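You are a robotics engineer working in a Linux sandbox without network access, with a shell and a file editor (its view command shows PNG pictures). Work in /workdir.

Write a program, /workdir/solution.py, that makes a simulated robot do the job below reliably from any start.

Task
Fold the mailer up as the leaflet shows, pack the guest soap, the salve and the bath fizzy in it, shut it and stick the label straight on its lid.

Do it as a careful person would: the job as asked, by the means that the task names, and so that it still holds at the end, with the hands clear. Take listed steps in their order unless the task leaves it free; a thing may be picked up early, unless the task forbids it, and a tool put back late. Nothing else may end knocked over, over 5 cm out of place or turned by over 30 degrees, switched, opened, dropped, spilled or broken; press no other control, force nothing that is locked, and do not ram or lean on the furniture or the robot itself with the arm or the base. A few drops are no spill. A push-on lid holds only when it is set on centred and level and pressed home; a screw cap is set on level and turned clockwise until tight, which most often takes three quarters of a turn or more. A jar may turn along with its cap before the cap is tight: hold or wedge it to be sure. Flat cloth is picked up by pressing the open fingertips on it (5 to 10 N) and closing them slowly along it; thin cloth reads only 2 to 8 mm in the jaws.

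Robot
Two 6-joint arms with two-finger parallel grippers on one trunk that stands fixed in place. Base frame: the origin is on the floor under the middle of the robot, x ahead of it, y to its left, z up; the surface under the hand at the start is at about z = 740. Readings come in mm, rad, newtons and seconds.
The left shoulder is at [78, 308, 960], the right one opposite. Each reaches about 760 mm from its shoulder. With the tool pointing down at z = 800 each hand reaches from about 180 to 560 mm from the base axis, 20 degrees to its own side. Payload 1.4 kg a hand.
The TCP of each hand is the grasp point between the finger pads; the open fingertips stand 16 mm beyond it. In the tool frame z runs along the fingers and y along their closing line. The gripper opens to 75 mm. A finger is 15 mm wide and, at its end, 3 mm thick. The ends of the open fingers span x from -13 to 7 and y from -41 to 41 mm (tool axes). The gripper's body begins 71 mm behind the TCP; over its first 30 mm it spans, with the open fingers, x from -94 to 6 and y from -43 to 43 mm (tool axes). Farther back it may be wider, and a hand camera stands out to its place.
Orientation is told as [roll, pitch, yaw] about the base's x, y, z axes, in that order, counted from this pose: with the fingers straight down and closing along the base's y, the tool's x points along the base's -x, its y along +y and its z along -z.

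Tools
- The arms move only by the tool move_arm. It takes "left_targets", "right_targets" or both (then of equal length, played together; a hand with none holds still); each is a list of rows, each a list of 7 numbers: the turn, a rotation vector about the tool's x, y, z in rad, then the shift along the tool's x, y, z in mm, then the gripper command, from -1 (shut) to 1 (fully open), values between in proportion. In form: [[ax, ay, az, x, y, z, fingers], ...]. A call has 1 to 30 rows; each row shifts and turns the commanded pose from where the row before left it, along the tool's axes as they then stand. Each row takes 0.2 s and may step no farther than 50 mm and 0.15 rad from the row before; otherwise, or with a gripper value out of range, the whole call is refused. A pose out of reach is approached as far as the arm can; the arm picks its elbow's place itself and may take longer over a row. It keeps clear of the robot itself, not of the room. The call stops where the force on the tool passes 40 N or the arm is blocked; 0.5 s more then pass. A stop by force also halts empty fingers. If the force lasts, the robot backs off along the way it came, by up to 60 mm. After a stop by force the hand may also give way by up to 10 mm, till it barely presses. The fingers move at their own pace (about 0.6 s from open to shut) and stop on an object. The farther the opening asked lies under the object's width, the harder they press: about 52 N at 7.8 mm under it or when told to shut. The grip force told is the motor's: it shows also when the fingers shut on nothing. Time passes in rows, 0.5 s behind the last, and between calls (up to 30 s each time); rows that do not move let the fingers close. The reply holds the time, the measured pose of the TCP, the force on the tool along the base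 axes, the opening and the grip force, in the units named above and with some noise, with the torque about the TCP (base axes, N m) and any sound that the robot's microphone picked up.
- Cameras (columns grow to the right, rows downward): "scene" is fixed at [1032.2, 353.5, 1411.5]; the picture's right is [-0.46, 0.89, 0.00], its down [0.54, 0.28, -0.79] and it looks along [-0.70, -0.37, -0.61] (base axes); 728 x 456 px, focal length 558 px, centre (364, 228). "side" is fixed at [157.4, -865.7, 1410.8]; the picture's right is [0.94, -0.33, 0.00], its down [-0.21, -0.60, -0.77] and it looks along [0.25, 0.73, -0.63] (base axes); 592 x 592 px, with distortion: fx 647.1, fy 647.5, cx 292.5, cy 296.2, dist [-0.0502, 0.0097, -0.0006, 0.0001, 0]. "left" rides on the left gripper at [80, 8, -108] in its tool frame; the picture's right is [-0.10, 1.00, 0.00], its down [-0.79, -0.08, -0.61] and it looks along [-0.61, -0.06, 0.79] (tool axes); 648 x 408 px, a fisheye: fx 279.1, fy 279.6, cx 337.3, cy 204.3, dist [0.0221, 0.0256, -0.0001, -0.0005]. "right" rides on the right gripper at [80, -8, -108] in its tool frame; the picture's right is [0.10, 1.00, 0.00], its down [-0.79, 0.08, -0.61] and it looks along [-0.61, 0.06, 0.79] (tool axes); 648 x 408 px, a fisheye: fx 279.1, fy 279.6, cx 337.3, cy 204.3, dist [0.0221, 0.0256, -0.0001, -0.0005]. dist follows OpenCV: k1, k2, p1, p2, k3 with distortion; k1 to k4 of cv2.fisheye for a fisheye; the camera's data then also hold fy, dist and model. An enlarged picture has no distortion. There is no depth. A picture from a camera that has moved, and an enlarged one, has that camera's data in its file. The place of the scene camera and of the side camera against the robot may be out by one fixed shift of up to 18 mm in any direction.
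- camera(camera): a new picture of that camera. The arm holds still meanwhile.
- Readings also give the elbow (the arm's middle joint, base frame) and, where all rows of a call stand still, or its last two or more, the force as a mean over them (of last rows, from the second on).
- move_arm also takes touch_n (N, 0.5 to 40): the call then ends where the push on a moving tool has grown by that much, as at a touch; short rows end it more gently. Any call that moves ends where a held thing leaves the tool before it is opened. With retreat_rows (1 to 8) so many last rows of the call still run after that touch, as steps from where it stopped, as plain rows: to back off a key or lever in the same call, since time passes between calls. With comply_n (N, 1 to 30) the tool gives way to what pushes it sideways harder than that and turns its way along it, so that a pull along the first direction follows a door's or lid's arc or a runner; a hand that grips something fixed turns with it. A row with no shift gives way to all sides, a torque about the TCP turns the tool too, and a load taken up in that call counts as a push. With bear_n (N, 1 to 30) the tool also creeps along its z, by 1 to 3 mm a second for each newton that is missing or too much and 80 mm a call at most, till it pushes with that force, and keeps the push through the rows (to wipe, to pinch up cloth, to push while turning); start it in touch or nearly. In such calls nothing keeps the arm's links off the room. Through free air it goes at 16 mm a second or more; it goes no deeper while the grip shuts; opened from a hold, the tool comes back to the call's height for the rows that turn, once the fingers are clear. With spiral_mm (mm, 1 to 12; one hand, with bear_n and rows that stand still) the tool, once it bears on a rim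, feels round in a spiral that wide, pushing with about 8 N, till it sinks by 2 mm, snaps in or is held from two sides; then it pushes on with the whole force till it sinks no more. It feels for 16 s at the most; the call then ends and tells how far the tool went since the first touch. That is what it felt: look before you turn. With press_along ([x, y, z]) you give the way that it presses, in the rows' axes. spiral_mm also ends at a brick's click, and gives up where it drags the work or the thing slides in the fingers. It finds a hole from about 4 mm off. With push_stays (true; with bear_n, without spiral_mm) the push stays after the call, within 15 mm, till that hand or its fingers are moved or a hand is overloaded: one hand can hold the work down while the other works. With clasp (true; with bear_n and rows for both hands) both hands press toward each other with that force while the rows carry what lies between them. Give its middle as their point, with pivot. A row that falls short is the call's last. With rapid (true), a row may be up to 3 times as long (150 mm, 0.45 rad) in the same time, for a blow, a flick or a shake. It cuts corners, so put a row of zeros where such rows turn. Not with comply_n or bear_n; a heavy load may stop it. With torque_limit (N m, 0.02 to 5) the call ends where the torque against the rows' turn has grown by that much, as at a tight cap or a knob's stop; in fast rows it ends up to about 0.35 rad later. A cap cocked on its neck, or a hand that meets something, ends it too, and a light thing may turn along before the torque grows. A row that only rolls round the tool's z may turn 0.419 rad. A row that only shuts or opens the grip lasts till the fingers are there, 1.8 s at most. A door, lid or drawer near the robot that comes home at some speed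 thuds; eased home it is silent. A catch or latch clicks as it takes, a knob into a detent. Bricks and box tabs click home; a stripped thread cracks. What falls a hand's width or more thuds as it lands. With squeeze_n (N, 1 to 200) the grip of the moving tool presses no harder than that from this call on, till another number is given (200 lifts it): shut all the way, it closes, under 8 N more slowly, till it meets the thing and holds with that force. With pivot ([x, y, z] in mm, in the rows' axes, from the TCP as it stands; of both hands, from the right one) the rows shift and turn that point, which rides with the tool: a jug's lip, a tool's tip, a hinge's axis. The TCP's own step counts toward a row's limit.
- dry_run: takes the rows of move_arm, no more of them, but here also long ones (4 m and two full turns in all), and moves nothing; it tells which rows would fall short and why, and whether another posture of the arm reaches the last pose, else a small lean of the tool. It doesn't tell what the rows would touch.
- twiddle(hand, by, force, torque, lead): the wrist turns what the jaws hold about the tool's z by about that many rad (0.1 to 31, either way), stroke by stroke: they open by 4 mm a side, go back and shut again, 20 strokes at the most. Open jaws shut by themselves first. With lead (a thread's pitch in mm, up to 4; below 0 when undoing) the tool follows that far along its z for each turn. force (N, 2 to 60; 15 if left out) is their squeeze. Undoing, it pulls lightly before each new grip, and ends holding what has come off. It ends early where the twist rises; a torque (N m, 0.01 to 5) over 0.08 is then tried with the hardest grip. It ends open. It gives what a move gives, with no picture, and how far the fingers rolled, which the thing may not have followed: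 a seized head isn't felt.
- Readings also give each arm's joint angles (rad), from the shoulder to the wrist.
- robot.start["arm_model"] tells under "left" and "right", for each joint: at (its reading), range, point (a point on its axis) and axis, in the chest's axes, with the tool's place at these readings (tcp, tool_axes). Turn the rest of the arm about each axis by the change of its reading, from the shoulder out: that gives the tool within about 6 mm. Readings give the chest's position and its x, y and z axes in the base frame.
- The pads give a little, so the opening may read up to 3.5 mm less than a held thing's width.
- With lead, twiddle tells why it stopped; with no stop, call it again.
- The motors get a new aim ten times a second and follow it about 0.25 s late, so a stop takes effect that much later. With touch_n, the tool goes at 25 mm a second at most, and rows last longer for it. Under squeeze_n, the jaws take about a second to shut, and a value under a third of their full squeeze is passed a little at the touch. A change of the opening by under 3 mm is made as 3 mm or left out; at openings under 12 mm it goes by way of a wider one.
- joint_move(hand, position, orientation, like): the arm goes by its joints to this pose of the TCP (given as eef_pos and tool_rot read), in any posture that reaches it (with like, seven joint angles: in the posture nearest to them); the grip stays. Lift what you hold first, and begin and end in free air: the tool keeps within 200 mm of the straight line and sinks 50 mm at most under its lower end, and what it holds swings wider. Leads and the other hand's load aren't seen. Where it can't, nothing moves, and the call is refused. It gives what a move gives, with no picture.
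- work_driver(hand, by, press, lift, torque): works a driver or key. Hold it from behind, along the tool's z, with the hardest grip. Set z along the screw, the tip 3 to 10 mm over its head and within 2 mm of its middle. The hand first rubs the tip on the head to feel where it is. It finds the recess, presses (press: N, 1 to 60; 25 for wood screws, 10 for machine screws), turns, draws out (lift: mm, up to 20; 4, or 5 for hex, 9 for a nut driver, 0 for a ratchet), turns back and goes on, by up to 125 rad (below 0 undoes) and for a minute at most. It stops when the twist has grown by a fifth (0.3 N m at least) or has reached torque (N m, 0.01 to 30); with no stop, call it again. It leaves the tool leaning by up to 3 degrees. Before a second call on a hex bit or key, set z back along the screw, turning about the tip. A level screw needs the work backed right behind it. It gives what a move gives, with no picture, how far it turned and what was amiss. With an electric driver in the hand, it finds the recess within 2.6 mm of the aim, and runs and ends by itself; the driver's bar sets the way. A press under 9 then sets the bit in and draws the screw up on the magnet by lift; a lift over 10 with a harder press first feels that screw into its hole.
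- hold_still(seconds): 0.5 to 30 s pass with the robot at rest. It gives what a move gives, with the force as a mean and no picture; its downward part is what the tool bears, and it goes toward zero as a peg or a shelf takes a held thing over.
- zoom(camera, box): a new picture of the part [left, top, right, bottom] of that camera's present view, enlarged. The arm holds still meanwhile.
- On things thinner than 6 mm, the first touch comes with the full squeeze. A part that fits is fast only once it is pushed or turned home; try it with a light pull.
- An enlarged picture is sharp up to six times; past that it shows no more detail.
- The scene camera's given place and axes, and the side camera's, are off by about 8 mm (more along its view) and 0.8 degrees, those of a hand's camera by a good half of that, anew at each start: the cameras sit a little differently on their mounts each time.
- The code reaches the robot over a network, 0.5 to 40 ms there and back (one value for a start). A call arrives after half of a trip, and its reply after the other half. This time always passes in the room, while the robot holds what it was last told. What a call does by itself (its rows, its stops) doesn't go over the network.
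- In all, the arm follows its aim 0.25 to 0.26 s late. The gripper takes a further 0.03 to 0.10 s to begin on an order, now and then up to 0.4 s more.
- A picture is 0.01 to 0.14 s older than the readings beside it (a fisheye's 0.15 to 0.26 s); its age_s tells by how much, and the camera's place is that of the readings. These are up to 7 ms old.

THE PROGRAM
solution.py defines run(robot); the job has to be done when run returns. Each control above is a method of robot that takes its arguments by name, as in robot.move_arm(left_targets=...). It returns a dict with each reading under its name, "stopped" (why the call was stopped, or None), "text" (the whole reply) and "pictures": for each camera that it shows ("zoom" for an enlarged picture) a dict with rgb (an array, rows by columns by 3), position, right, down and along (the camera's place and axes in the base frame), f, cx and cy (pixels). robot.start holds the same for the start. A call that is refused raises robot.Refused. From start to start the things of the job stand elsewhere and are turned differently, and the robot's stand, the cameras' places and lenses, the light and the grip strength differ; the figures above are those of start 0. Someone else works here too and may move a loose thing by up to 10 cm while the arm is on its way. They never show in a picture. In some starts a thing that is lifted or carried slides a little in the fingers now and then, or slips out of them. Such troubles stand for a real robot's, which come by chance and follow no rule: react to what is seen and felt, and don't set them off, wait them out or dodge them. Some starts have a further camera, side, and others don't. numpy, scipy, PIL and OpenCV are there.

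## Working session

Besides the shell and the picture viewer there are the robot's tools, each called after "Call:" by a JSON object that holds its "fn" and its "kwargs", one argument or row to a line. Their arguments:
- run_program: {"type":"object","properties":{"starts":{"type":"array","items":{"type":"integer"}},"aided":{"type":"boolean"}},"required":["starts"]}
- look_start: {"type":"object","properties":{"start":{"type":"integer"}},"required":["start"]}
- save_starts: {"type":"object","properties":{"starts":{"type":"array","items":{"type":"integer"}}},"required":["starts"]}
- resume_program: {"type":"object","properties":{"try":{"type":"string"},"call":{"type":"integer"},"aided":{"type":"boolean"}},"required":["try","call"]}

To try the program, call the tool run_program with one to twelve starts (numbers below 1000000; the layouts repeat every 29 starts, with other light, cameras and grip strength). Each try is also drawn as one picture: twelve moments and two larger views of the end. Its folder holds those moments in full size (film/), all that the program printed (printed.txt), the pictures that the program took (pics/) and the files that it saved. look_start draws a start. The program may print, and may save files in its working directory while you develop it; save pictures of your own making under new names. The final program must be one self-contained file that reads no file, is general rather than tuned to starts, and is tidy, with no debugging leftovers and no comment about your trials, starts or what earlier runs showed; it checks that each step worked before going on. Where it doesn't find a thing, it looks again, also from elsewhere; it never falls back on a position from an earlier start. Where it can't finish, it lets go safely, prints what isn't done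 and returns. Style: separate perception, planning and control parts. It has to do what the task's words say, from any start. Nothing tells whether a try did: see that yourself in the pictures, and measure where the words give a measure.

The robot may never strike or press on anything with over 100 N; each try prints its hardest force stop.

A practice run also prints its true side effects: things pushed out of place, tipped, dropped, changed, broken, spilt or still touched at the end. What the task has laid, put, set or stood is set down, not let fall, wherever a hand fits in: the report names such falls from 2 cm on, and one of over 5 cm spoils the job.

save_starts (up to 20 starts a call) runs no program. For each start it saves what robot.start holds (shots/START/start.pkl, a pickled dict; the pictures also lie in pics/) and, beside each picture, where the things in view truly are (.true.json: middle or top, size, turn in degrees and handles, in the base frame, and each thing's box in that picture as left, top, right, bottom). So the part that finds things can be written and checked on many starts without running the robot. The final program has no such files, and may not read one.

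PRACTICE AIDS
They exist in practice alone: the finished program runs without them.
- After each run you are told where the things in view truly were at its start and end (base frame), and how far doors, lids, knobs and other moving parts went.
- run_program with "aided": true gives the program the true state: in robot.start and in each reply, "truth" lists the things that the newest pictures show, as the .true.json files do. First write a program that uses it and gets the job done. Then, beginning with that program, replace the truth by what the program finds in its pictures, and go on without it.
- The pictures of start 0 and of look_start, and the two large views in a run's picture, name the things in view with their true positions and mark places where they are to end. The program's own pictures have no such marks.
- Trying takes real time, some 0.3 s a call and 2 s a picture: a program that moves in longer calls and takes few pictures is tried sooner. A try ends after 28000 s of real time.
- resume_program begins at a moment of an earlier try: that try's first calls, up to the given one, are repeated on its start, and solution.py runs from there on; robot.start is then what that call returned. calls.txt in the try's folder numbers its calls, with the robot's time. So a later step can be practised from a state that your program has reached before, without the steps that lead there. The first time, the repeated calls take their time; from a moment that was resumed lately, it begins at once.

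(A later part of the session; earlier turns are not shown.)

View /workdir/tmp/m.png

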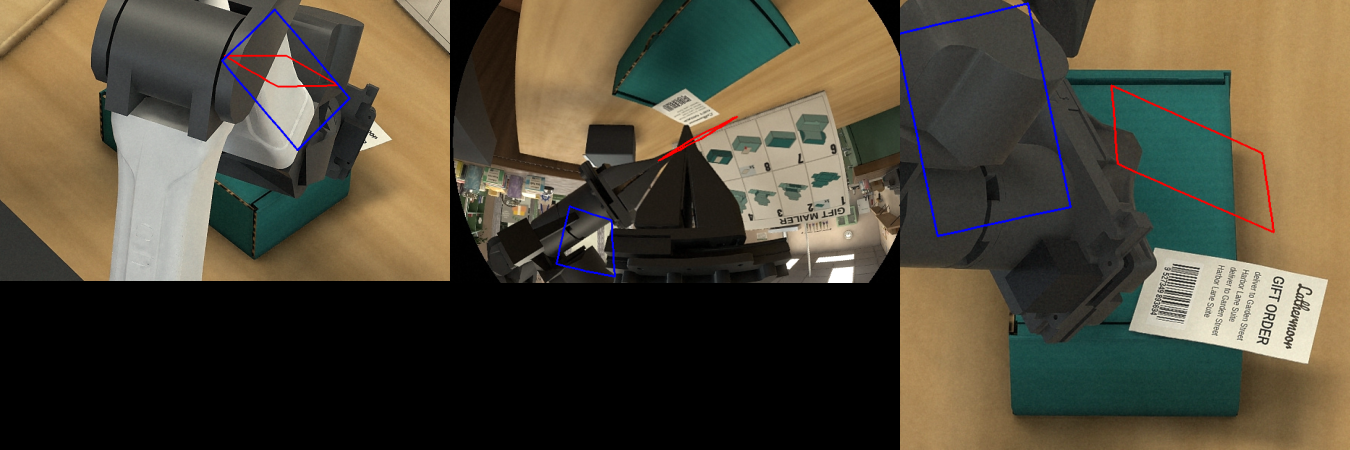

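```bash
cd /workdir && sed -n '/#498/,/fit held/p' runs/089_start12/log.txt | cut -c1-170; sed -n '495,507p' runs/089_start12/calls.txt | tr '\n' ';'; grep -a "peel_label R" runs/08[579]*/log.txt | cut -c1-100; cat > tmp/t5.py <<'EOF'
from vw import *
job=ck('runs/089_start12/ck_stick_label.pkl'); V=load('runs/089_start12','fetch_label'); v=V[0]
for x in V[:5]: print(x.n,x.cam,[(t['centre'],t['yaw'],t['tilt']) for t in x.truth if t['name']=='label'])
job.box=v.box; job.label=on_table(422,-358,-58)@pose((0,0,75)); job.room.set_feeder(job.label); hold=(36,30,180)
a=job.label@take_label((24,30,180))[-1].pose; b=job.box@placed(LABEL_SPOT,lay_label(hold))[0].pose
for t in [a]+job.room.route('right',a,b,0,job.obstacles('right')):
    P=apply(inverse(job.box)@t@hanging_label(hold),LABEL[0]); print(apply(inverse(job.box),t[:3,3]).round(),P.mean(0).round(),P[:,2].min().round())
EOF
./py tmp/t5.py
```

```text
#498 t751 peel_label R(390,-36,159) F(1,1,-3) g0.0 |  
   !![499] stopped in row 14 (right hand): the held thing left the tool; the commanded pose is now the measured one
#504   observe fetch_label right 400,6,-86 moved -1,-1,0    0.6s
    fit held label 87.0,-133.5,80.1,31.5
495 745.8 s move_arm;496 746.9 s hold_still;497 746.9 s camera;498 750.7 s move_arm;499 754.5 s move_arm;500 755.5 s hold_still;501 755.5 s zoom;502 755.6 s camera;503 755.6 s camera;504 755.6 s zoom;505 757.0 s joint_move;506 759.4 s move_arm;507 760.4 s hold_still;runs/085_start1/log.txt:#547 t833 peel_label R(420,81,158) F(0,2,-3) g0.2 |  | off -1,-2,0 z0 tilt0
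runs/085_start2/log.txt:#564 t846 peel_label R(414,15,154) F(2,0,-4) g0.2 |  | off -2,-4,0 z0 tilt0
runs/085_start8/log.txt:#551 t827 peel_label R(449,-16,151) F(2,0,-3) g0.3 |  | off 1,-3,-0 z0 tilt0
runs/087_start13/log.txt:#543 t810 peel_label R(427,-104,164) F(-0,1,-3) g0.0 |  | off -1,-2,-0 z0 t
runs/087_start13/log.txt:#557 t829 peel_label R(427,-101,166) F(1,1,-3) g0.3 |  | off -1,-2,-0 z0 ti
runs/087_start15/log.txt:#561 t837 peel_label R(445,18,159) F(-0,0,-4) g0.1 |  | off -10,-0,1 z0 til
runs/089_start10/log.txt:#479 t726 peel_label R(324,-49,155) F(1,0,-4) g0.2 |  | off -0,1,0 z0 tilt0
runs/089_start12/log.txt:#498 t751 peel_label R(390,-36,159) F(1,1,-3) g0.0 |  
runs/089_start6/log.txt:#508 t776 peel_label R(443,-68,146) F(8,4,-1) g0.0 |  | off -0,0,0 z0 tilt0
runs/089_start9/log.txt:#489 t735 peel_label R(423,-76,162) F(2,1,-4) g0.3 |  | off -0,2,-1 z0 tilt0
501 scene [([459.0, -69.0, 801.0], -99.0, 2)]
502 right [([459.0, -69.0, 801.0], -99.0, 2)]
503 left [([459.0, -69.0, 801.0], -99.0, 2)]
504 side [([459.0, -69.0, 801.0], -99.0, 2)]
508 scene [([459.0, -69.0, 801.0], -99.0, 2)]
[388. -33. 156.] [367.  -9. 145.] 131.0
[366. -26. 147.] [345.  -3. 133.] 116.0
[345. -18. 138.] [324.   3. 123.] 103.0
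[323. -11. 131.] [303.  10. 114.] 91.0
[298.  -4. 120.] [278.  16. 101.] 75.0
[268.   2. 107.] [250.  21.  86.] 57.0
[239.   8.  98.] [223.  27.  75.] 43.0
[209.  14.  92.] [195.  34.  69.] 34.0
[179.  20.  91.] [167.  41.  68.] 32.0
[148.  23.  95.] [137.  45.  72.] 38.0
[117.  24. 105.] [108.  48.  84.] 51.0
[ 87.  20. 121.] [ 78.  46. 101.] 72.0
[ 66.  15. 127.] [ 58.  41. 107.] 80.0
[ 46.   7. 135.] [ 38.  34. 116.] 91.0
[ 28.  -3. 146.] [ 21.  25. 129.] 106.0
```

```bash
cd /workdir && wc -l src/*.py && cat src/60_job.py
```

```text
   109 src/00_head.py
    74 src/10_mailer.py
   174 src/20_arm.py
   217 src/30_view.py
   122 src/32_things.py
   123 src/34_folded.py
    69 src/40_plan.py
   115 src/42_room.py
   360 src/45_folds.py
    54 src/46_goods.py
    65 src/47_pack.py
    69 src/48_places.py
   139 src/50_control.py
   158 src/55_worker.py
   457 src/60_job.py
  2305 total
# ======================================================================================
# The job
# ======================================================================================

class Job(Worker):
    """The steps of the job."""

    def __init__(self, robot):
        super().__init__(robot)
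        self.goods = {}
        self.label = self.leaflet = None

    def survey(self):
        """Find the flat blank, and calibrate the arms and the cameras on it."""
        rig = self.rig
        self.rest()
        for _ in attempts("the flat mailer can't be measured"):
            before = {camera: self.look(camera) for camera in rig.lenses}
            self.box, shots = find_blank(before.values()), []
            for hand in HANDS:
                for goal in survey_poses(hand, self.box):
                    self.travel({hand: goal})
                    shots.append((hand, self.look(hand), rig.read(hand)))
                self.rest(hand)
            sightings = [(hand, read, locate_camera(view, self.box)) for hand, view, read in shots]
            sightings = [sighting for sighting in sightings if sighting[2] is not None]
            if len(sightings) > 0.7 * len(shots) and same_blank(before["scene"], self.look("scene")):
                break
        rays = {hand: fingertip_ray([view for name, view, _ in shots if name == hand], rig.models[hand].mount)
                for hand in HANDS}
        self.box = calibrate(rig.models, sightings, rays, self.box)
        for camera in rig.fixed:
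            view = rig.look(camera, apply(self.box, 1.2 * mailer_points({})))
            seen = locate_camera(view, self.box)
            if seen is not None:
                rig.fixed[camera] = self.box @ seen @ inverse(view.pose)
        for hand, view, read in shots:
            view.pose = rig.models[hand].camera_on(rig.models[hand].true_pose(read))
        views = [view for _, view, _ in shots]
        self.leaflet = find_leaflet(views, self.box)
        self.room.table_edge = find_table_edge(views + [*map(self.look, rig.fixed)], self.box)
        for hand, model in rig.models.items():
            self.room.misread[hand] = model.misread(grip((300, -100 * SIDE[hand], TABLE_Z + 40), 180, (-25, 0)))

    def search(self, hand, find, names):
        """The frames of these things, as a hand's camera sees them from above."""
        spots = [(x, -SIDE[hand] * y, TABLE_Z) for y in (300, 150) for x in (450, 300, 600)]
        found = find([self.look(camera) for camera in (hand, *self.rig.fixed)])
        for spot in spots:
            for point in [np.mean([frame[:3, 3] for frame in found.values()], 0)] * bool(found) + [np.array(spot)]:
                self.travel({hand: viewing_pose(self.room, hand, point, self.obstacles(hand))})
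                found = find([self.look(hand)])
                if all(name in found for name in names):
                    return found
        raise Failure("can't find the " + " and the ".join(name for name in names if name not in found))

    def explore(self):
        self.goods = self.search("left", find_goods, GOODS)
        self.label = self.search("right", find_label, ["label"])["label"]
        self.room.furnish(self.label, self.goods, self.leaflet)

    def place_blank(self):
        """Drag the flat blank to where the arms can work on it."""
        goal = plan_place(self.room, self.box, "flat", "walls")
        wanted = min(22, room_for(self.room, "flat", goal).min())
        self.observe()
        for attempt in range(9):
            turn = abs(place_of(inverse(goal) @ self.box)[2])
            if room_for(self.room, "flat", self.box).min() > wanted - 1.5 * attempt and turn < 5 + attempt:
                break
            self.drag(plan_drag(self.room, self.box, step_towards(self.room, self.box, goal)))
            self.observe()
        require(room_for(self.room, "flat", self.box).min() > 0, "the flat mailer can't be brought within reach")
        self.rest()

    def take_flap(self, hold):
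        """The flat flap is bent up by friction, till a finger fits under it."""
        lift, lower = lift_flap()
        scoop = scoop_flap() + [holding_flap(*hold, 14), holding_flap(*hold)]
        for _ in attempts("the lid's flap doesn't come up", 5):
            with self.pinned("left", [(x, 172) for x in (30, 50, 70)], lift + scoop, against=(-1, 0)):
                self.do("right", brace_flap())
                self.go("right", lift, 30)
                self.rig.wait(3)
                self.go("right", lower + scoop)
            if self.holds("right", 4, 3):
                break
            self.let_go("right", FORK, 50, 0)

    def raise_walls(self):
        """The back wall is bent up by the lid's flap; leant back, it lifts the front wall into the other hand."""
        goal = self.better_place("walls", "ears")
        flat, bent, slack, leant = plan_heave(self.room, "right", self.box, self.box if goal is None else goal)
        heave = swing_lid(flat, bent)
        self.take_flap(flat)
        with self.pinned("left", [(10, -20)], heave, {"back": bent[0]}):
            self.go("right", heave)
            self.rig.wait(SETTING_TIME)
            self.go("right", swing_lid(bent, slack, effort=0), 80)
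        self.angles |= {"back": slack[0], "right flap": slack[1]}
        self.rest("left")
        self.carry("right", goal, 0)
        catch = catch_front_wall()
        self.approach("left", catch[0])
        self.go("right", [holding_flap(*leant).but((0, 0, 10))])
        self.angles |= {"pitch": 13, "roll": -2, "back": leant[0] + 13, "right flap": leant[1]}
        self.observe("left", "pitch", "roll", "back")
        self.angles |= {"pitch": 0, "roll": 0, "back": slack[0]}
        self.go("left", catch[:3])
        self.go_both({"left": catch[3:] + [anchor_front_wall(62)], "right": [holding_flap(*slack).but((0, 6, 0))]})
        require(self.holds("left", 5, 4), "the front wall was missed")

    def set_walls(self):
        """Each hand in turn bends its wall past square, while the other one holds the mailer down."""
        start, bent, slack = plan_second_heave(self.room, "right", self.box)
        self.go("right", [self.last["right"].but(opening=14), holding_flap(*start, 14)] + 2 * [holding_flap(*start)])
        self.go("right", swing_lid(start, bent))
        self.rig.wait(SETTING_TIME)
        self.go("right", swing_lid(bent, slack, effort=0) + leave_flap(slack), 80)
        self.go("left", [anchor_front_wall(104)])
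        self.rig.wait(SETTING_TIME)
        self.go("left", [anchor_front_wall(62)])
        self.leave_front_wall()
        self.angles |= {"back": 58, "front": 56, "right flap": 6}
        self.observe("left", "front", "back")
        require(min(self.angles["front"], self.angles["back"]) > 42, "the front and back walls don't stay up")

    def take_front_wall(self):
        wall = self.angles["front"]
        around = holding_front(max(wall, 68), opening=36)
        around = around.but(holding_front(wall).pose[:3, 3] - around.pose[:3, 3])
        self.do("left", [around.but((0, -4, 0), back=45), around.but((0, -4, 0)), around.but(opening=0.0)])
        require(self.holds("left"), "the front wall was missed")
        self.go("left", [holding_front(100).but((0, 0, 5))])
        self.carry("left", self.better_place("ears", "right side", "left side"), 0)
        self.go("left", [holding_front(90).but(force=2 * DOWN)])
        self.angles["front"] = 88

    def leave_front_wall(self):
        held = self.last["left"].but(force=np.zeros(3))
        self.go("left", [held] + [held.but((0, -4, 0), back, opening=44) for back in (0, 40)], 80)

    def fold_ears(self, hand, degrees):
        for wall in ("front", "back"):
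            self.line_up(hand, fold_ear(wall, self.angles[wall], degrees)[0][0], "back")
            push, leave = fold_ear(wall, self.angles[wall], degrees)
            self.go(hand, push)
            self.rig.wait(SETTING_TIME)
            self.go(hand, leave, 80)
            self.angles[f"{hand} {wall} ear"] = sprung_back(degrees)

    def fold_right_ears(self):
        self.take_front_wall()
        self.fold_ears("right", OVERFOLD)
        self.line_up("right", stand_back_wall(52)[0], "back")
        stroke = stand_back_wall(self.angles["back"])
        self.go("right", stroke[:2])
        self.go("right", stroke[2:], 30)
        self.leave_front_wall()
        self.angles["back"] = 87

    def fold_left_ears(self):
        self.fold_ears("left", 132)
        self.do("left", take_ears())
        require(self.holds("left"), "the left ears were missed")
        self.withdraw("right", (0, 0, 5), (30, 0, 50))
        self.angles |= {"left front ear": 90, "left back ear": 90}

    def raise_side(self, hand):
        """The holding hand tips the box, so that this hand can take the wing's end and bend the wing up."""
        holder, scoop = OTHER[hand], scoop_wing()
        self.check_walls(hand, scoop[0])
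        level = self.last[holder]
        self.go(holder, placed(turn_about((98, 0, 0), (0, 1, 0), 9), [level]))
        self.go(hand, scoop[1:3])
        self.go_both({hand: scoop[3:], holder: [level]})
        require(self.holds(hand), f"the {hand} wing was missed")
        self.go(hand, raise_wing())
        self.rig.wait(SETTING_TIME)
        self.go(hand, leave_wing(), 80)
        self.angles |= {f"{hand} outer": 53, f"{hand} top": 6, f"{hand} inner": 8}

    def check_walls(self, hand, step):
        self.line_up(hand, step, "back")
        require(self.angles["back"] > 72 and self.rig.gap(OTHER[hand]) > 1, "the front and back walls aren't held up")
        self.angles["back"] = 87

    def roll_side(self, hand, stroke):
        self.check_walls(hand, stroke[0])
        self.go(hand, stroke)
        for step in squeeze_wing():
            self.go(hand, [step], 20)
        self.go(hand, [step.but(opening=3)])
        require(self.holds(hand, DOUBLE_WALL, 3), f"the {hand} inner wall doesn't roll in")
        self.angles |= {f"{hand} {part}": 90 for part in ("outer", "top", "inner", "front ear", "back ear")}

    def seat_side(self, hand):
        """The fingers slide down the double wall, so that friction pushes its tabs into their slots."""
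        with contextlib.suppress(Blocked):
            for squeeze, newtons in ((12, 0), (12, 10), (12, 20), (19, 28), (19, 36)):
                if not self.rig.clicked:
                    self.go(hand, [holding_side(newtons)], 20, squeeze_n=squeeze)

    def stays_up(self, hand):
        """Let go of a double wall, and see whether its tabs keep it up."""
        self.let_go(hand)
        self.approach(hand, pressing_side(0)[0])
        folded = dict(self.angles)
        self.angles |= {f"{hand} outer": 51, f"{hand} top": 45, f"{hand} inner": 64}
        self.observe(None, f"{hand} outer")
        if self.angles[f"{hand} outer"] < 62:
            return False
        self.angles = folded
        return True

    def latch_side(self, hand):
        self.do(hand, pressing_side(0)[:2])
        with contextlib.suppress(Blocked):
            self.go(hand, pressing_side(33)[2:], 20)
            self.rig.wait(3)
        self.withdraw(hand, (0, 0, 5), (0, 0, 40))

    def fold_side(self, hand):
        """Bend a wing up and roll it in till its tabs click."""
        self.raise_side(hand)
        self.rig.clicked = False
        self.roll_side(hand, roll_wing())
        self.seat_side(hand)
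        for _ in attempts(f"the {hand} wall's tabs don't click home", 5):
            if self.rig.clicked:
                break
            if self.stays_up(hand):
                self.latch_side(hand)
            else:
                self.roll_side(hand, roll_wing_again())
                self.seat_side(hand)

    def hold_side(self, hand):
        self.do(hand, take_side())
        require(self.holds(hand, DOUBLE_WALL, 3), f"the box's {hand} side was missed")

    def fold_right_side(self):
        self.carry("left", self.better_place("right side", "left side"))
        self.fold_side("right")
        self.let_go("right")
        self.hold_side("right")
        self.let_go("left")

    def fold_left_side(self):
        self.carry("right", self.better_place("left side", "packing"))
        self.fold_side("left")
        self.let_go("left")
        self.let_go("right", 30)
        self.rest()

    def move_box(self, *stages):
        goal = self.better_place(*stages)
        if goal is not None:
            self.hold_side("right")
            self.carry("right", goal)
            self.let_go("right", 30)
            self.rest("right")
            self.observe()

    def pick(self, name, pitches):
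        """Take a good from where it lies; returns the pitch with which to set it down, or None."""
        rig, obstacles = self.rig, self.obstacles("left")
        tip, pitch = plan_pick(self.room, "left", name, self.goods, pitches, obstacles)
        self.travel({"left": pose((0, 0, 55)) @ tip}, 70)
        seen = fit_thing([self.look("left")], name, self.goods[name])
        if seen is None or separation(seen, self.goods[name])[0] > 15:
            return None
        tip = seen @ inverse(self.goods[name]) @ tip
        rig.move({"left": [(pose((0, 0, up)) @ tip, 70) for up in (35, 0)]}, 60)
        rig.move({"left": [(tip, 0.0)]}, squeeze_n=10)
        rig.move({"left": [(pose((0, 0, up)) @ tip, 0.0) for up in (0, 0, 85)]}, 80)
        return pitch if self.holds("left", 47, 5) else None

    def set_down(self, x, pitch):
        low = setting_down(x, pitch)
        self.travel({"left": self.path("left", [low.but((0, 0, 80))])[0][0]}, speed=120)
        self.observe("left")
        self.go("left", [low.but((0, 0, up)) for up in (70, 0)])
        placed_well = self.holds("left", 47, 5)
        self.go("left", [low.but((0, 0, up), opening=58) for up in (0, 0, 0, 85)], 70)
        return placed_well

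    def pack_good(self, name, x, pitches):
        for _ in attempts(f"the {name} isn't packed", 4):
            pitch = self.pick(name, reachable_pitches(self.room, "left", self.box, x, pitches))
            if pitch is not None and self.set_down(x, pitch):
                break
            self.goods = self.search("left", find_goods, self.goods)
        del self.goods[name], self.room.blocks[name]

    def pack(self):
        self.move_box("packing", "lid")
        for name, (x, pitches) in zip(GOODS, BERTHS):
            self.pack_good(name, x, pitches)
        self.rest("left")

    def fold_flap(self, hand):
        """The other hand clamps the lid while this one folds a flap; it ends pinching the flap."""
        self.do(OTHER[hand], clamp_tuck())
        require(self.holds(OTHER[hand]), "the tuck was missed")
        for attempt in attempts(f"the {hand} flap doesn't stay folded"):
            push, leave = fold_ear("lid", 89, 158 + 4 * attempt)
            self.do(hand, push)
            self.rig.wait(SETTING_TIME)
            self.go(hand, leave, 80)
            self.angles[f"{hand} flap"] = 95
            self.observe(hand, f"{hand} flap")
            if self.angles[f"{hand} flap"] > 89 - attempt:
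                break
        self.pinch_flap(hand, 91)

    def pinch_flap(self, hand, angle):
        self.do(hand, with_lid(self.angles.get("lid", 0), square_flap(angle)))
        require(self.holds(hand), f"the {hand} flap was missed")
        self.angles[f"{hand} flap"] = angle

    def release_flap(self, hand):
        apart = self.last[hand].but(opening=20)
        self.go(hand, [apart, apart, apart.but(back=55)], 120)
        self.rest(hand)

    def fold_flaps(self):
        self.move_box("lid")
        self.fold_flap("right")
        self.go("left", [clamp_tuck()[index] for index in (1, 1, 0)], 100)
        self.rest("left")
        self.release_flap("right")
        self.fold_flap("left")

    def fold_tuck(self):
        self.go("right", [self.last["right"].but(opening=14, force=np.zeros(3)), holding_tuck(0, 0, 35, opening=14)]
                + 2 * [holding_tuck(0, 0, 35)])
        require(self.holds("right"), "the tuck was missed")
        self.go("right", [holding_tuck(0, tuck, 35) for tuck in np.linspace(0, 80, 5)])
        self.rig.wait(3)
        slack = holding_tuck(0, 44, 35)
        self.go("right", [slack, slack.but(opening=36), slack.but(back=55, opening=36)])
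        self.angles["tuck"] = 44

    def start_lid(self):
        """Roll the tuck in and start the flaps into the box; returns by how much they have to be reset for that."""
        roll, swing = with_lid(self.angles.get("lid", 0), roll_tuck()), lower_lid()[:3]
        self.do("right", roll)
        if self.held_up("right") > 8:
            self.go("right", roll[::-1])
            self.release_flap("left")
            return -3
        self.release_flap("left")
        self.go("right", swing)
        self.angles |= {"lid": 42, "tuck": 142}
        self.observe(None, "lid", "pitch")
        if self.angles.pop("pitch") < -3 or self.angles["lid"] < 30:
            self.go("right", swing[::-1])
            self.let_go("right", 70, 60, 0)
            return 3
        return 0

    def shut_lid(self):
        for _ in attempts("the flaps are in the lid's way"):
            reset = self.start_lid()
            if not reset:
                break
            self.angles |= {"lid": 0, "tuck": 75}
            self.observe(None, "lid", "tuck")
            self.pinch_flap("right", self.angles["right flap"] + reset)
            self.release_flap("right")
            self.pinch_flap("left", self.angles["left flap"] + reset)
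        self.go("right", lower_lid()[3:])
        self.rig.wait(3)
        self.withdraw("right", (0, 0, 10), (0, 0, 110))
        self.angles |= {"lid": 90, "tuck": 115}
        self.observe(None, "lid")
        require(self.angles["lid"] > 74, "the lid doesn't stay shut")
        self.rest("right")

    def face_label_hand(self):
        """Turn the shut box till the right hand can lay the label straight on it; returns the holds for that."""
        for _ in attempts("the lid is out of reach for the label", 5):
            space, *holds = plan_label(self.room, self.label, self.box)
            turned = {hand: plan_label(self.room, self.label, moved(self.box, 0, 10, 15 * SIDE[hand]))[0] for hand in HANDS}
            hand = max(turned, key=turned.get)
            if space > min(16, turned[hand] - 2):
                return holds
            self.do(hand, nudge())
            self.rest(hand)
            self.observe()

    def peel_label(self):
        """Take the label off its feeder by its free end; returns the hold with which to lay it."""
        for _ in attempts("the label's feeder doesn't stay in its place"):
            self.label = self.search("right", find_label, ["label"])["label"]
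            self.room.set_feeder(self.label)
            take, lay = self.face_label_hand()
            self.approach("right", placed(inverse(self.box) @ self.label, take_label(take))[0])
            seen = fit_thing([self.look("right")], "label", self.label)
            if seen is not None and separation(seen, self.label)[0] < 12:
                self.go("right", placed(inverse(self.box) @ blend(self.label, seen, 0.5), take_label(take)))
                return lay

    def fetch_label(self):
        """Bring the label over the lid and see how it hangs in the fingers; returns the stroke that lays it."""
        for _ in attempts("the label doesn't come off its feeder"):
            hold = self.peel_label()
            self.line_up("right", placed(LABEL_SPOT, lay_label(hold))[0])
            over_lid = apply(self.box @ LABEL_SPOT, (0, 0, 40))
            self.travel({"left": viewing_pose(self.room, "left", over_lid, self.obstacles("left"))})
            hanging = self.rig.tip("right") @ hanging_label(hold)
            views = [view for camera, view in self.mailer_views().items() if camera != "right"]
            seen = fit_thing(views, "held label", hanging)
            if seen is not None:
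                return placed(moved(LABEL_SPOT, *place_of(inverse(seen) @ hanging)), lay_label(hold))
            self.rest("left")

    def stick_label(self):
        stroke = self.fetch_label()
        self.go("right", stroke[:2])
        self.go("right", stroke[2:], 30)
        self.approach("left", dab(30)[0].but((0, 0, 30)))
        self.go("left", dab(30)[:2])
        self.go("right", leave_label(stroke[-1]), 20)
        self.withdraw("right", (0, 0, 40))
        self.rest("right")
        self.go("left", dab(30)[2:] + dab(13) + dab(-9) + dab(-31))
        self.withdraw("left", (0, 0, 40))
        self.rest("left")
        self.observe(None, "lid")
        seen = fit_thing(self.mailer_views().values(), "stuck label", self.box @ LABEL_SPOT)
        require(seen is not None and (np.abs(place_of(inverse(self.box @ LABEL_SPOT) @ seen)) < (20, 10, 6)).all(),
                "the label isn't straight on the lid")


STEPS = {
    "fold the mailer up": (Job.survey, Job.explore, Job.place_blank, Job.raise_walls, Job.set_walls,
                           Job.fold_right_ears, Job.fold_left_ears, Job.fold_right_side, Job.fold_left_side),
    "pack the goods": (Job.pack,),
    "shut the lid": (Job.fold_flaps, Job.fold_tuck, Job.shut_lid),
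    "stick the label on": (Job.stick_label,),
}


def run(robot):
    job, undone = Job(robot), list(STEPS)
    try:
        for part, steps in STEPS.items():
            for step in steps:
                step(job)
            undone.remove(part)
        print("Done.")
    except (Failure, robot.Refused) as trouble:
        print(f"Stopped because {trouble}. Not done: {', '.join(undone)}.")
        for hand in HANDS:
            job.let_go(hand)
```

```bash
cd /workdir && cat src/55_worker.py
```

```text
def attempts(trouble, count=3):
    """The tries for a step; it has failed unless the loop over them is left early."""
    yield from range(count)
    raise Failure(trouble)


def require(condition, trouble):
    if not condition:
        raise Failure(trouble)


class Worker:
    """Plays strokes on the mailer, and keeps track of where it lies and how far it is folded."""

    def __init__(self, robot):
        self.rig = Rig(robot)
        self.room = Room()
        self.box = on_table(0, 0, 0)
        self.angles = {}
        self.last = {}

    def look(self, camera):
        self.rig.wait()
        return self.rig.look(camera)

    def mailer_views(self):
        self.rig.wait()
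        points = apply(self.box, 1.25 * mailer_points(self.angles))
        return {camera: self.rig.look(camera, None if camera in HANDS else points) for camera in self.rig.lenses}

    def observe(self, hand=None, *creases):
        """Measure where the mailer lies, where this hand is beside it, and how these creases stand."""
        for attempt in attempts("the mailer doesn't look as it should", 4):
            fit = MailerFit(self.mailer_views(), self.box, self.angles, creases)
            fit.cover(wide=attempt > 0)
            fit.sharpen()
            box, angles = fit.state(fit.x)
            nearby = separation(box, self.box)[0] < 35
            self.rebase(box)
            if nearby and fit.fits():
                break
        self.angles |= {name: angles[name] for name in creases}
        if hand:
            self.rig.models[hand].correct(self.rig.read(hand), fit.hand_error(hand, self.rig.tip(hand)))

    def rebase(self, box):
        """The box is found to be here; what the hands were last told stays the same in the room."""
        change = inverse(box) @ self.box
        for hand, step in self.last.items():
            self.last[hand] = for_hand(hand, placed(change, for_hand(hand, [step])))[0]
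        self.box = box

    def obstacles(self, hand):
        other = OTHER[hand]
        return np.vstack([self.room.in_the_way(other, self.rig.tip(other), self.rig.gap(other)),
                          mailer_balls(self.box, self.angles)])

    def travel(self, goals, opening=0.0, speed=230, **options):
        routes = {hand: self.room.route(hand, self.rig.aim(hand), goal, max(opening, self.rig.gap(hand)),
                                        self.obstacles(hand)) for hand, goal in goals.items()}
        self.rig.move({hand: [(tip, self.rig.opening[hand] if 2 * index + 1 < len(route) else opening)
                              for index, tip in enumerate(route)] for hand, route in routes.items()}, speed, **options)

    def rest(self, *hands):
        self.travel({hand: rest_pose(hand) for hand in hands or HANDS})

    def path(self, hand, stroke):
        return [(pushing(hand, self.box @ step.pose, self.box[:3, :3] @ step.force), step.opening)
                for step in for_hand(hand, stroke)]

    def here(self, hand):
        """The waypoint at which a hand has come to rest."""
        step = Waypoint((0, 0, 0), 0, opening=self.rig.opening[hand])
        return for_hand(hand, [step.but(pose=inverse(self.box) @ self.rig.tip(hand))])[0]

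    def go_both(self, strokes, speed=50, **options):
        self.last.update({hand: stroke[-1] for hand, stroke in strokes.items()})
        self.rig.move({hand: self.path(hand, stroke) for hand, stroke in strokes.items()}, speed, **options)

    def go(self, hand, stroke, speed=50, **options):
        self.go_both({hand: stroke}, speed, **options)

    def approach(self, hand, step):
        self.travel({hand: self.path(hand, [step])[0][0]}, step.opening, squeeze_n=200)

    def line_up(self, hand, step, *creases):
        """Travel to a waypoint and look at the mailer from there, till it is found where it was expected."""
        for _ in attempts("the mailer doesn't stay in its place"):
            self.approach(hand, step)
            expected = self.box
            self.observe(hand, *creases)
            if np.dot(separation(expected, self.box), (1, 150)) < 20:
                break

    def do(self, hand, stroke, speed=50, **options):
        self.line_up(hand, stroke[0])
        self.go(hand, stroke, speed, **options)

    def held_up(self, hand):
        """By how much (mm) something keeps a hand above its last waypoint."""
        self.rig.wait()
        return self.rig.tip(hand)[2, 3] - TABLE_Z - self.last[hand].pose[2, 3]

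    def withdraw(self, hand, *shifts):
        self.go(hand, [self.last[hand].but(shift, force=np.zeros(3)) for shift in shifts], 120)

    def let_go(self, hand, opening=45, back=0, up=75):
        apart = self.here(hand).but((0, 0, 4), opening=opening)
        self.go(hand, [apart] * 3 + [apart.but((0, 0, up), back)], 100)

    def holds(self, hand, thickness=CARD, tolerance=2.0):
        self.rig.wait()
        return abs(self.rig.gap(hand) - thickness) < tolerance

    @contextlib.contextmanager
    def pinned(self, hand, spots, stroke, *folds, against=(0, 0)):
        """This hand holds the mailer down, out of the way of the other's stroke and of these folds."""
        other = OTHER[hand]
        obstacles = np.vstack([mailer_balls(self.box, self.angles | fold) for fold in ({}, *folds)]
                              + [self.room.in_the_way(other, self.box @ step.pose, step.opening)
                                 for step in for_hand(other, stroke)])
        pin = plan_pin(self.room, hand, self.box, spots, obstacles[obstacles[:, 2] > TABLE_Z + 5], against)
        self.approach(hand, pin[0])
        self.go(hand, pin, 80)
        yield
        self.withdraw(hand, (0, 0, 6), (0, 0, 70))

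    def drag(self, strokes):
        """Both hands slide the mailer over the table, and make up for what their soft joints lag behind."""
        self.travel({hand: self.path(hand, stroke)[0][0] for hand, stroke in strokes.items()})
        self.go_both({hand: stroke[1:2] for hand, stroke in strokes.items()}, 100)
        self.go_both({hand: stroke[2:-2] for hand, stroke in strokes.items()}, 30)
        ends = {hand: self.box @ for_hand(hand, stroke)[-3].pose for hand, stroke in strokes.items()}
        for _ in range(2):
            self.rig.wait()
            self.rig.move({hand: [(pose((*(end - self.rig.tip(hand))[:2, 3], 0)) @ self.rig.aim(hand), 0.0)]
                           for hand, end in ends.items()}, 30)
        self.go_both({hand: stroke[-2:] for hand, stroke in strokes.items()}, 120)

    def better_place(self, *stages):
        """Where the mailer has more room for the first of these stages; None if it does well where it is."""
        present = room_for(self.room, stages[0], self.box).min()
        if present < 20:
            goal = plan_place(self.room, self.box, *stages)
            if room_for(self.room, stages[0], goal).min() > present + 3:
                return goal
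        return None

    def carry(self, hand, goal, lift=5):
        """The hand that holds the mailer takes it to this place, if one is given."""
        if goal is not None:
            held = self.last[hand]
            lifted = held.but((0, 0, lift), force=np.zeros(3))
            self.go(hand, [lifted])
            self.box = goal
            self.go(hand, [lifted, held])
```

```bash
cd /workdir && cat src/00_head.py src/10_mailer.py src/20_arm.py
```

```text
"""Fold a gift mailer, pack it, shut it and label it.

Lengths are in mm.  A pose is a 4 x 4 matrix.  A hand's pose is that of its fingertips, with the
tool's axes.  The box frame lies on the table under the middle of the mailer's bottom, with X to
the right and Y towards the lid.
"""
import contextlib
import copy
import functools
import itertools
import re

import cv2
import numpy as np
from scipy import ndimage
from scipy.optimize import least_squares, minimize
from scipy.spatial import cKDTree
from scipy.spatial.distance import cdist

TABLE_Z = 740.0
HANDS = ("left", "right")
SIDE = {"left": -1, "right": 1}
OTHER = {"left": "right", "right": "left"}
RIGHTWARD, FORWARD, DOWN = np.diag([1.0, -1.0, -1.0])


class Failure(Exception):
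    """A step that could not be done."""


class Blocked(Failure):
    """A move that the robot has stopped."""


# ======================================================================================
# Geometry
# ======================================================================================

def unit(v):
    v = np.asarray(v, float)
    return v / (np.linalg.norm(v, axis=-1, keepdims=True) + 1e-12)


def sind(degrees):
    return np.sin(np.radians(degrees))


def cosd(degrees):
    return np.cos(np.radians(degrees))


def rotation(vector):
    return cv2.Rodrigues(np.asarray(vector, float))[0]


def rotation_vector(matrix):
    axis = np.array([matrix[2, 1] - matrix[1, 2], matrix[0, 2] - matrix[2, 0],
                     matrix[1, 0] - matrix[0, 1]]) / 2
    sine = np.linalg.norm(axis)
    return axis * np.arctan2(sine, (np.trace(matrix) - 1) / 2) / max(sine, 1e-12)


def pose(position=(0, 0, 0), axes=None):
    result = np.eye(4)
    result[:3, 3] = position
    if axes is not None:
        result[:3, :3] = axes
    return result


def inverse(frame):
    return pose(-frame[:3, :3].T @ frame[:3, 3], frame[:3, :3].T)


def apply(frame, points):
    return np.asarray(points, float) @ frame[:3, :3].T + frame[:3, 3]


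def on_table(x, y, yaw):
    """The frame that lies on the table at x, y, turned by yaw degrees."""
    return pose((x, y, TABLE_Z), rotation((0, 0, np.radians(yaw))))


def place_of(frame):
    """x, y and yaw of a frame that lies on the table."""
    return np.array([frame[0, 3], frame[1, 3], np.degrees(np.arctan2(frame[1, 0], frame[0, 0]))])


def turn_about(point, axis, degrees):
    axes = rotation(unit(axis) * np.radians(degrees))
    return pose(point - axes @ np.asarray(point, float), axes)


def blend(first, second, share):
    turn = rotation_vector(first[:3, :3].T @ second[:3, :3])
    return pose(first[:3, 3] + share * (second[:3, 3] - first[:3, 3]),
                first[:3, :3] @ rotation(share * turn))


def separation(first, second):
    """Distance (mm) and angle (rad) between two poses."""
    return (np.linalg.norm(first[:3, 3] - second[:3, 3]),
            np.linalg.norm(rotation_vector(first[:3, :3].T @ second[:3, :3])))


def arc(x, y, radius, start, end, count=5):
    return [(x + radius * cosd(a), y + radius * sind(a)) for a in np.linspace(start, end, count)]


# ======================================================================================
# The mailer: its panels as they lie in the flat blank
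# ======================================================================================

CARD, DOUBLE_WALL = 3.0, 9.8
GOODS = {"guest soap": (35, 24, 24), "salve": (24, 24, 22), "bath fizzy": (24, 24, 22)}  # half sides, height
LABEL_HEIGHT, TRAY_FLOOR = 75.0, 5.0


class Panel:
    """A stiff piece of the blank; it rises about a crease through `hinge` on its parent."""

    def __init__(self, parent, hinge, outward, outline):
        self.parent = parent
        self.hinge = np.array([*hinge, CARD / 2])
        self.axis = np.cross([*outward, 0], [0, 0, 1.0])
        self.outline = np.array(outline, float)

    def samples(self, step=16):
        """Points that are spread evenly over the panel."""
        low, high = self.outline.min(0), self.outline.max(0)
        xs, ys = (np.linspace(a, b, 2 + int((b - a) / step)) for a, b in zip(low, high))
        return [(x, y, CARD / 2) for x in xs for y in ys
                if cv2.pointPolygonTest(self.outline.astype(np.float32), (x, y), True) > -4]


def make_panels():
    def both_halves(half):
        return half + [(-x, y) for x, y in half[::-1] if abs(x) > 1e-6]

    panels = {
        "bottom": Panel(None, (0, 0), (0, 1), both_halves([(98, -56.5), (98, 56.5)])),
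        "front": Panel("bottom", (0, -56.5), (0, -1),
                       both_halves(arc(0, -114.3, 11, 90, 0) + [(95, -114.3), (95, -56.5)])),
        "back": Panel("bottom", (0, 56.5), (0, 1), both_halves([(95, 56.5), (95, 114.3)])),
        "lid": Panel("back", (0, 114.3), (0, 1), both_halves([(87, 114.3), (87, 223)])),
        "tuck": Panel("lid", (0, 223), (0, 1), both_halves([(82, 223)] + arc(60, 252, 22, 0, 90))),
    }
    ear = [(95, 59.5), (142, 59.5), (147, 64.5), (147, 96), (122, 110), (95, 112)]
    wings = [
        ("front ear", "front", 95, [(x, -y) for x, y in ear[::-1]]),
        ("back ear", "back", 95, ear),
        ("outer", "bottom", 98, [(98, -56.5), (101, -57.7), (156, -57.7), (156, 57.7),
                                 (101, 57.7), (98, 56.5)]),
        ("top", "{} outer", 156, [(156, -54), (163, -54), (163, 54), (156, 54)]),
        ("inner", "{} top", 163, [(163, -54), (218.5, -50.5), (218.5, 50.5), (163, 54)]),
        ("flap", "lid", 87, [(87, 116), (95, 117.5), (105, 123), (115, 132.5), (125, 145.5),
                             (135, 162), (135, 199), (87, 216)]),
    ]
    for hand, side in SIDE.items():
        for name, parent, crease, outline in wings:
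            panels[f"{hand} {name}"] = Panel(parent.format(hand), (side * crease, 0), (side, 0),
                                             [(side * x, y) for x, y in outline[::side]])
    return panels


PANELS = make_panels()
SLOTS = [np.array([(89, 18), (93.5, 18), (93.5, 41), (89, 41)]) * (sx, sy)
         for sx in (-1, 1) for sy in (-1, 1)]


def panel_frames(angles):
    """Where each panel of the flat blank is carried by these angles of the creases and of the bottom (degrees)."""
    pitch, roll = angles.get("pitch", 0.0), angles.get("roll", 0.0)
    frames = {"bottom": turn_about((0, 56.5 * np.tanh(2 * pitch), 0), RIGHTWARD, -pitch)
              @ turn_about((98 * np.tanh(2 * roll), 0, 0), FORWARD, -roll)}
    for name, panel in PANELS.items():
        if panel.parent:
            frames[name] = frames[panel.parent] @ turn_about(panel.hinge, panel.axis,
                                                             angles.get(name, 0.0))
    return frames


# ======================================================================================
# The arms: kinematics, and what lies between their readings and the truth
# ======================================================================================

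JOINT_LOW = np.array([-2.583, -1.536, 0.36, -1.536, 0.2, -2.059])    # short of a straight elbow or wrist
JOINT_HIGH = np.array([3.019, 2.059, 3.054, 1.536, 3.107, 2.059])
JOINT_STIFFNESS = np.array([240.0, 300.0, 280.0, 30.0, 18.0, 15.0])
JOINT_LEVER = np.array([350.0, 300.0, 280.0, 200.0, 170.0, 130.0])   # about how far the hand goes per rad
SHOULDER = np.array([60.0, -300.0, 960.0])
UPPER_ARM, FOREARM, FOREARM_BEND, WRIST_LINK = 264.0, 252.24, 0.2402, 74.3
TIP_FROM_TCP = np.array([0.0, 0.0, 16.0])
TIP_CORNER = np.array([5.6, 0.0, -0.4])    # the outermost point of the shut fingers, as their camera sees them
TIP_FROM_WRIST = np.array([44.0, 0.0, 166.1]) + TIP_FROM_TCP
FULL_GAP, TIP_WIDTH, TIP_THICKNESS = 75.0, 12.0, 2.5
MIRROR = np.diag([1.0, -1.0, 1.0, 1.0])


def as_right(hand, frame):
    """The left arm is the mirror image of the right one."""
    return MIRROR @ frame @ MIRROR if hand == "left" else frame


def joint_angles(hand, tip):
    """The six joint angles for a fingertip pose; the elbow is straight where it is too far."""
    tip = as_right(hand, tip)
    across, _, along = tip[:3, :3].T
    wrist = apply(tip, -TIP_FROM_WRIST) - SHOULDER
    outward = unit([wrist[0], wrist[1], 0])
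    normal = np.array([-outward[1], outward[0], 0])
    pitch = np.arctan2(along @ outward, along[2]) % (2 * np.pi)
    swivel = np.cos(pitch) * outward - [0, 0, np.sin(pitch)]
    reach = wrist @ outward - WRIST_LINK * np.sin(pitch) - 20
    height = wrist[2] - WRIST_LINK * np.cos(pitch)
    elbow = np.arccos(np.clip((reach ** 2 + height ** 2 - UPPER_ARM ** 2 - FOREARM ** 2)
                              / (2 * UPPER_ARM * FOREARM), -1, 1))
    shoulder = np.arctan2(reach, height) - np.arctan2(FOREARM * np.sin(elbow),
                                                      UPPER_ARM + FOREARM * np.cos(elbow))
    return np.array([np.arctan2(outward[1], outward[0]), shoulder, elbow + FOREARM_BEND,
                     pitch - shoulder - elbow - FOREARM_BEND,
                     np.pi / 2 - np.arcsin(np.clip(along @ normal, -1, 1)),
                     np.arctan2(-swivel @ tip[:3, 1], swivel @ across)])


def joint_margin(hand, tip):
    """How far (rad) the nearest joint is from its end; below zero the pose is out of reach."""
    angles = joint_angles(hand, tip)
    return min((angles - JOINT_LOW).min(), (JOINT_HIGH - angles).min())


def spare_reach(angles):
    """By how much (mm) the arm could still stretch."""
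    return (UPPER_ARM + FOREARM) * (1 - np.cos((angles[2] - FOREARM_BEND) / 2))


def arm_chain(angles):
    """Fingertip pose of the right arm, and a point on and the direction of each joint's axis."""
    links = ((0, 0, 0), (20, 0, 0), (0, 0, UPPER_ARM), (-60, 0, 245), (0, 0, WRIST_LINK), (0, 0, 0))
    point, axes, points, directions = SHOULDER, np.eye(3), [], []
    for link, axis, angle in zip(links, (2, 1, 1, 1, 0, 2), angles - [0, 0, 0, 0, np.pi / 2, 0]):
        point = point + axes @ link
        points.append(point)
        directions.append(axes[:, axis])
        axes = axes @ rotation(np.eye(3)[axis] * angle)
    return pose(point + axes @ TIP_FROM_WRIST, axes), np.array(points), np.array(directions)


def within_reach(hand, tip):
    """This pose, or the nearest one that the joints allow."""
    angles = np.clip(joint_angles(hand, tip), JOINT_LOW + 0.01, JOINT_HIGH - 0.01)
    return as_right(hand, arm_chain(angles)[0])


def gravity_torques(angles):
    """Roughly what the arm's own weight puts on each joint (N m)."""
    tip, points, directions = arm_chain(angles)
    centres = np.array([points[0], points[1:3].mean(0), points[2:4].mean(0),
                        points[4] - 50 * directions[4], points[4], apply(tip, (-44, 0, -116))])
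    weights = np.triu(np.tile([0, 13.7, 9.8, 4.5, 3.9, 5.9], (6, 1)))
    moments = (weights @ centres - weights.sum(1)[:, None] * points) / 1000
    return moments[:, 0] * directions[:, 1] - moments[:, 1] * directions[:, 0]


def pushing(hand, tip, force):
    """The pose to aim at so that the soft joints make fingertips held at `tip` exert `force`."""
    angles = joint_angles(hand, tip)
    rest, points, directions = arm_chain(angles)
    levers = np.cross(directions, rest[:3, 3] - points) / 1000
    torques = levers @ (np.asarray(force) * (1, SIDE[hand], 1))
    return tip @ as_right(hand, inverse(rest) @ arm_chain(angles + torques / JOINT_STIFFNESS)[0])


class ArmModel:
    """Joint offsets, sag and play of one arm, and how its base and its camera really sit."""

    SPREAD = np.r_[0.5, 1, 1, 4, 3, 3,                  # joint offsets, degrees
                   0.01, 0.1, 0.15, 0.5, 0.3, 0.01,     # sag, degrees per N m
                   0.01, 0.01, 0.01, 0.25, 0.25, 0.01,  # play, degrees
                   15, 10, 5, 0.4, 0.6, 0.4,            # shift of the hand (mm) and tilt of the base (degrees)
                   3, 4, 6, 0.5, 0.5, 0.5]              # camera, mm and degrees
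    LONGEST_SHIFT = 0.15                                # rad; the shift fades where it would take more of a joint

    def __init__(self, hand, mount):
        self.hand = hand
        self.mount = mount
        self.errors = np.zeros(len(self.SPREAD))
        self.trim = np.zeros(6), np.zeros(3)

    def tip_at(self, angles, torques):
        offset, sag, play, base, _ = self.errors.reshape(5, 6)
        tip, points, directions = arm_chain(angles)
        jacobian = np.c_[np.cross(directions, tip[:3, 3] - points), directions].T
        shift = np.linalg.solve(jacobian + 1e-6 * np.eye(6), np.r_[base[:3], 0, 0, 0])
        shift /= max(1, np.abs(shift).max() / self.LONGEST_SHIFT)
        tip = arm_chain(angles + shift + np.radians(offset + sag * torques + play * np.tanh(torques / 0.1)))[0]
        tilt = rotation(np.radians(base[3:]))
        return as_right(self.hand, pose(SHOULDER - tilt @ SHOULDER, tilt) @ tip)

    def camera_on(self, tip):
        slip = self.errors[-6:]
        return tip @ self.mount @ pose(slip[:3], rotation(np.radians(slip[3:])))

    def trim_at(self, angles):
        there, shift = self.trim
        return shift * np.exp(-np.sum(((angles - there) * JOINT_LEVER / 250) ** 2))

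    def correct(self, read, shift):
        """The hand was seen this far from where it was thought to be; that holds for like postures, too."""
        angles = joint_angles(self.hand, read)
        self.trim = angles, self.trim_at(angles) + shift

    def true_pose(self, read):
        angles = joint_angles(self.hand, read)
        nominal = as_right(self.hand, arm_chain(angles)[0])
        return pose(self.trim_at(angles)) @ read @ inverse(nominal) @ self.tip_at(angles, gravity_torques(angles))

    def read_pose(self, true):
        read = true
        for _ in range(4):
            read = read @ inverse(self.true_pose(read)) @ true
        return read

    def misread(self, tip):
        """How far from its true place the hand's body is read."""
        return apply(self.read_pose(tip), -TIP_FROM_WRIST / 2) - apply(tip, -TIP_FROM_WRIST / 2)


def calibrate(models, sightings, tip_rays, blank):
    """Fit the arm models to (hand, read pose, camera pose in the box frame) triples; returns the blank's frame."""
    postures = [joint_angles(hand, read) for hand, read, _ in sightings]
    torques = [gravity_torques(angles) for angles in postures]

    def adopt(x):
        for hand, share in zip(HANDS, x[3:].reshape(2, -1)):
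            models[hand].errors = share * ArmModel.SPREAD

    def misfit(x):
        adopt(x)
        box, rows, drift = on_table(*x[:3]), [], np.zeros(2)
        for (hand, read, seen), angles, torque in zip(sightings, postures, torques):
            tip = models[hand].tip_at(angles, torque)
            drift += (tip - read)[:2, 3] / len(sightings)
            gap = inverse(box @ seen) @ models[hand].camera_on(tip)
            rows += [apply(gap, (0, 0, 150)) - (0, 0, 150), 150 * rotation_vector(gap[:3, :3])]
        rows += [300 * (unit(apply(inverse(models[hand].camera_on(np.eye(4))), TIP_CORNER)) - ray)
                 for hand, ray in tip_rays.items()]
        return np.r_[np.ravel(rows) / 0.4, x[3:], drift / 3]

    best = np.r_[place_of(blank), np.zeros(2 * len(ArmModel.SPREAD))]
    for loss in ("soft_l1", "cauchy"):
        best = least_squares(misfit, best, loss=loss, f_scale=2, max_nfev=25, ftol=1e-4).x
    adopt(best)
    return on_table(*best[:3])
```

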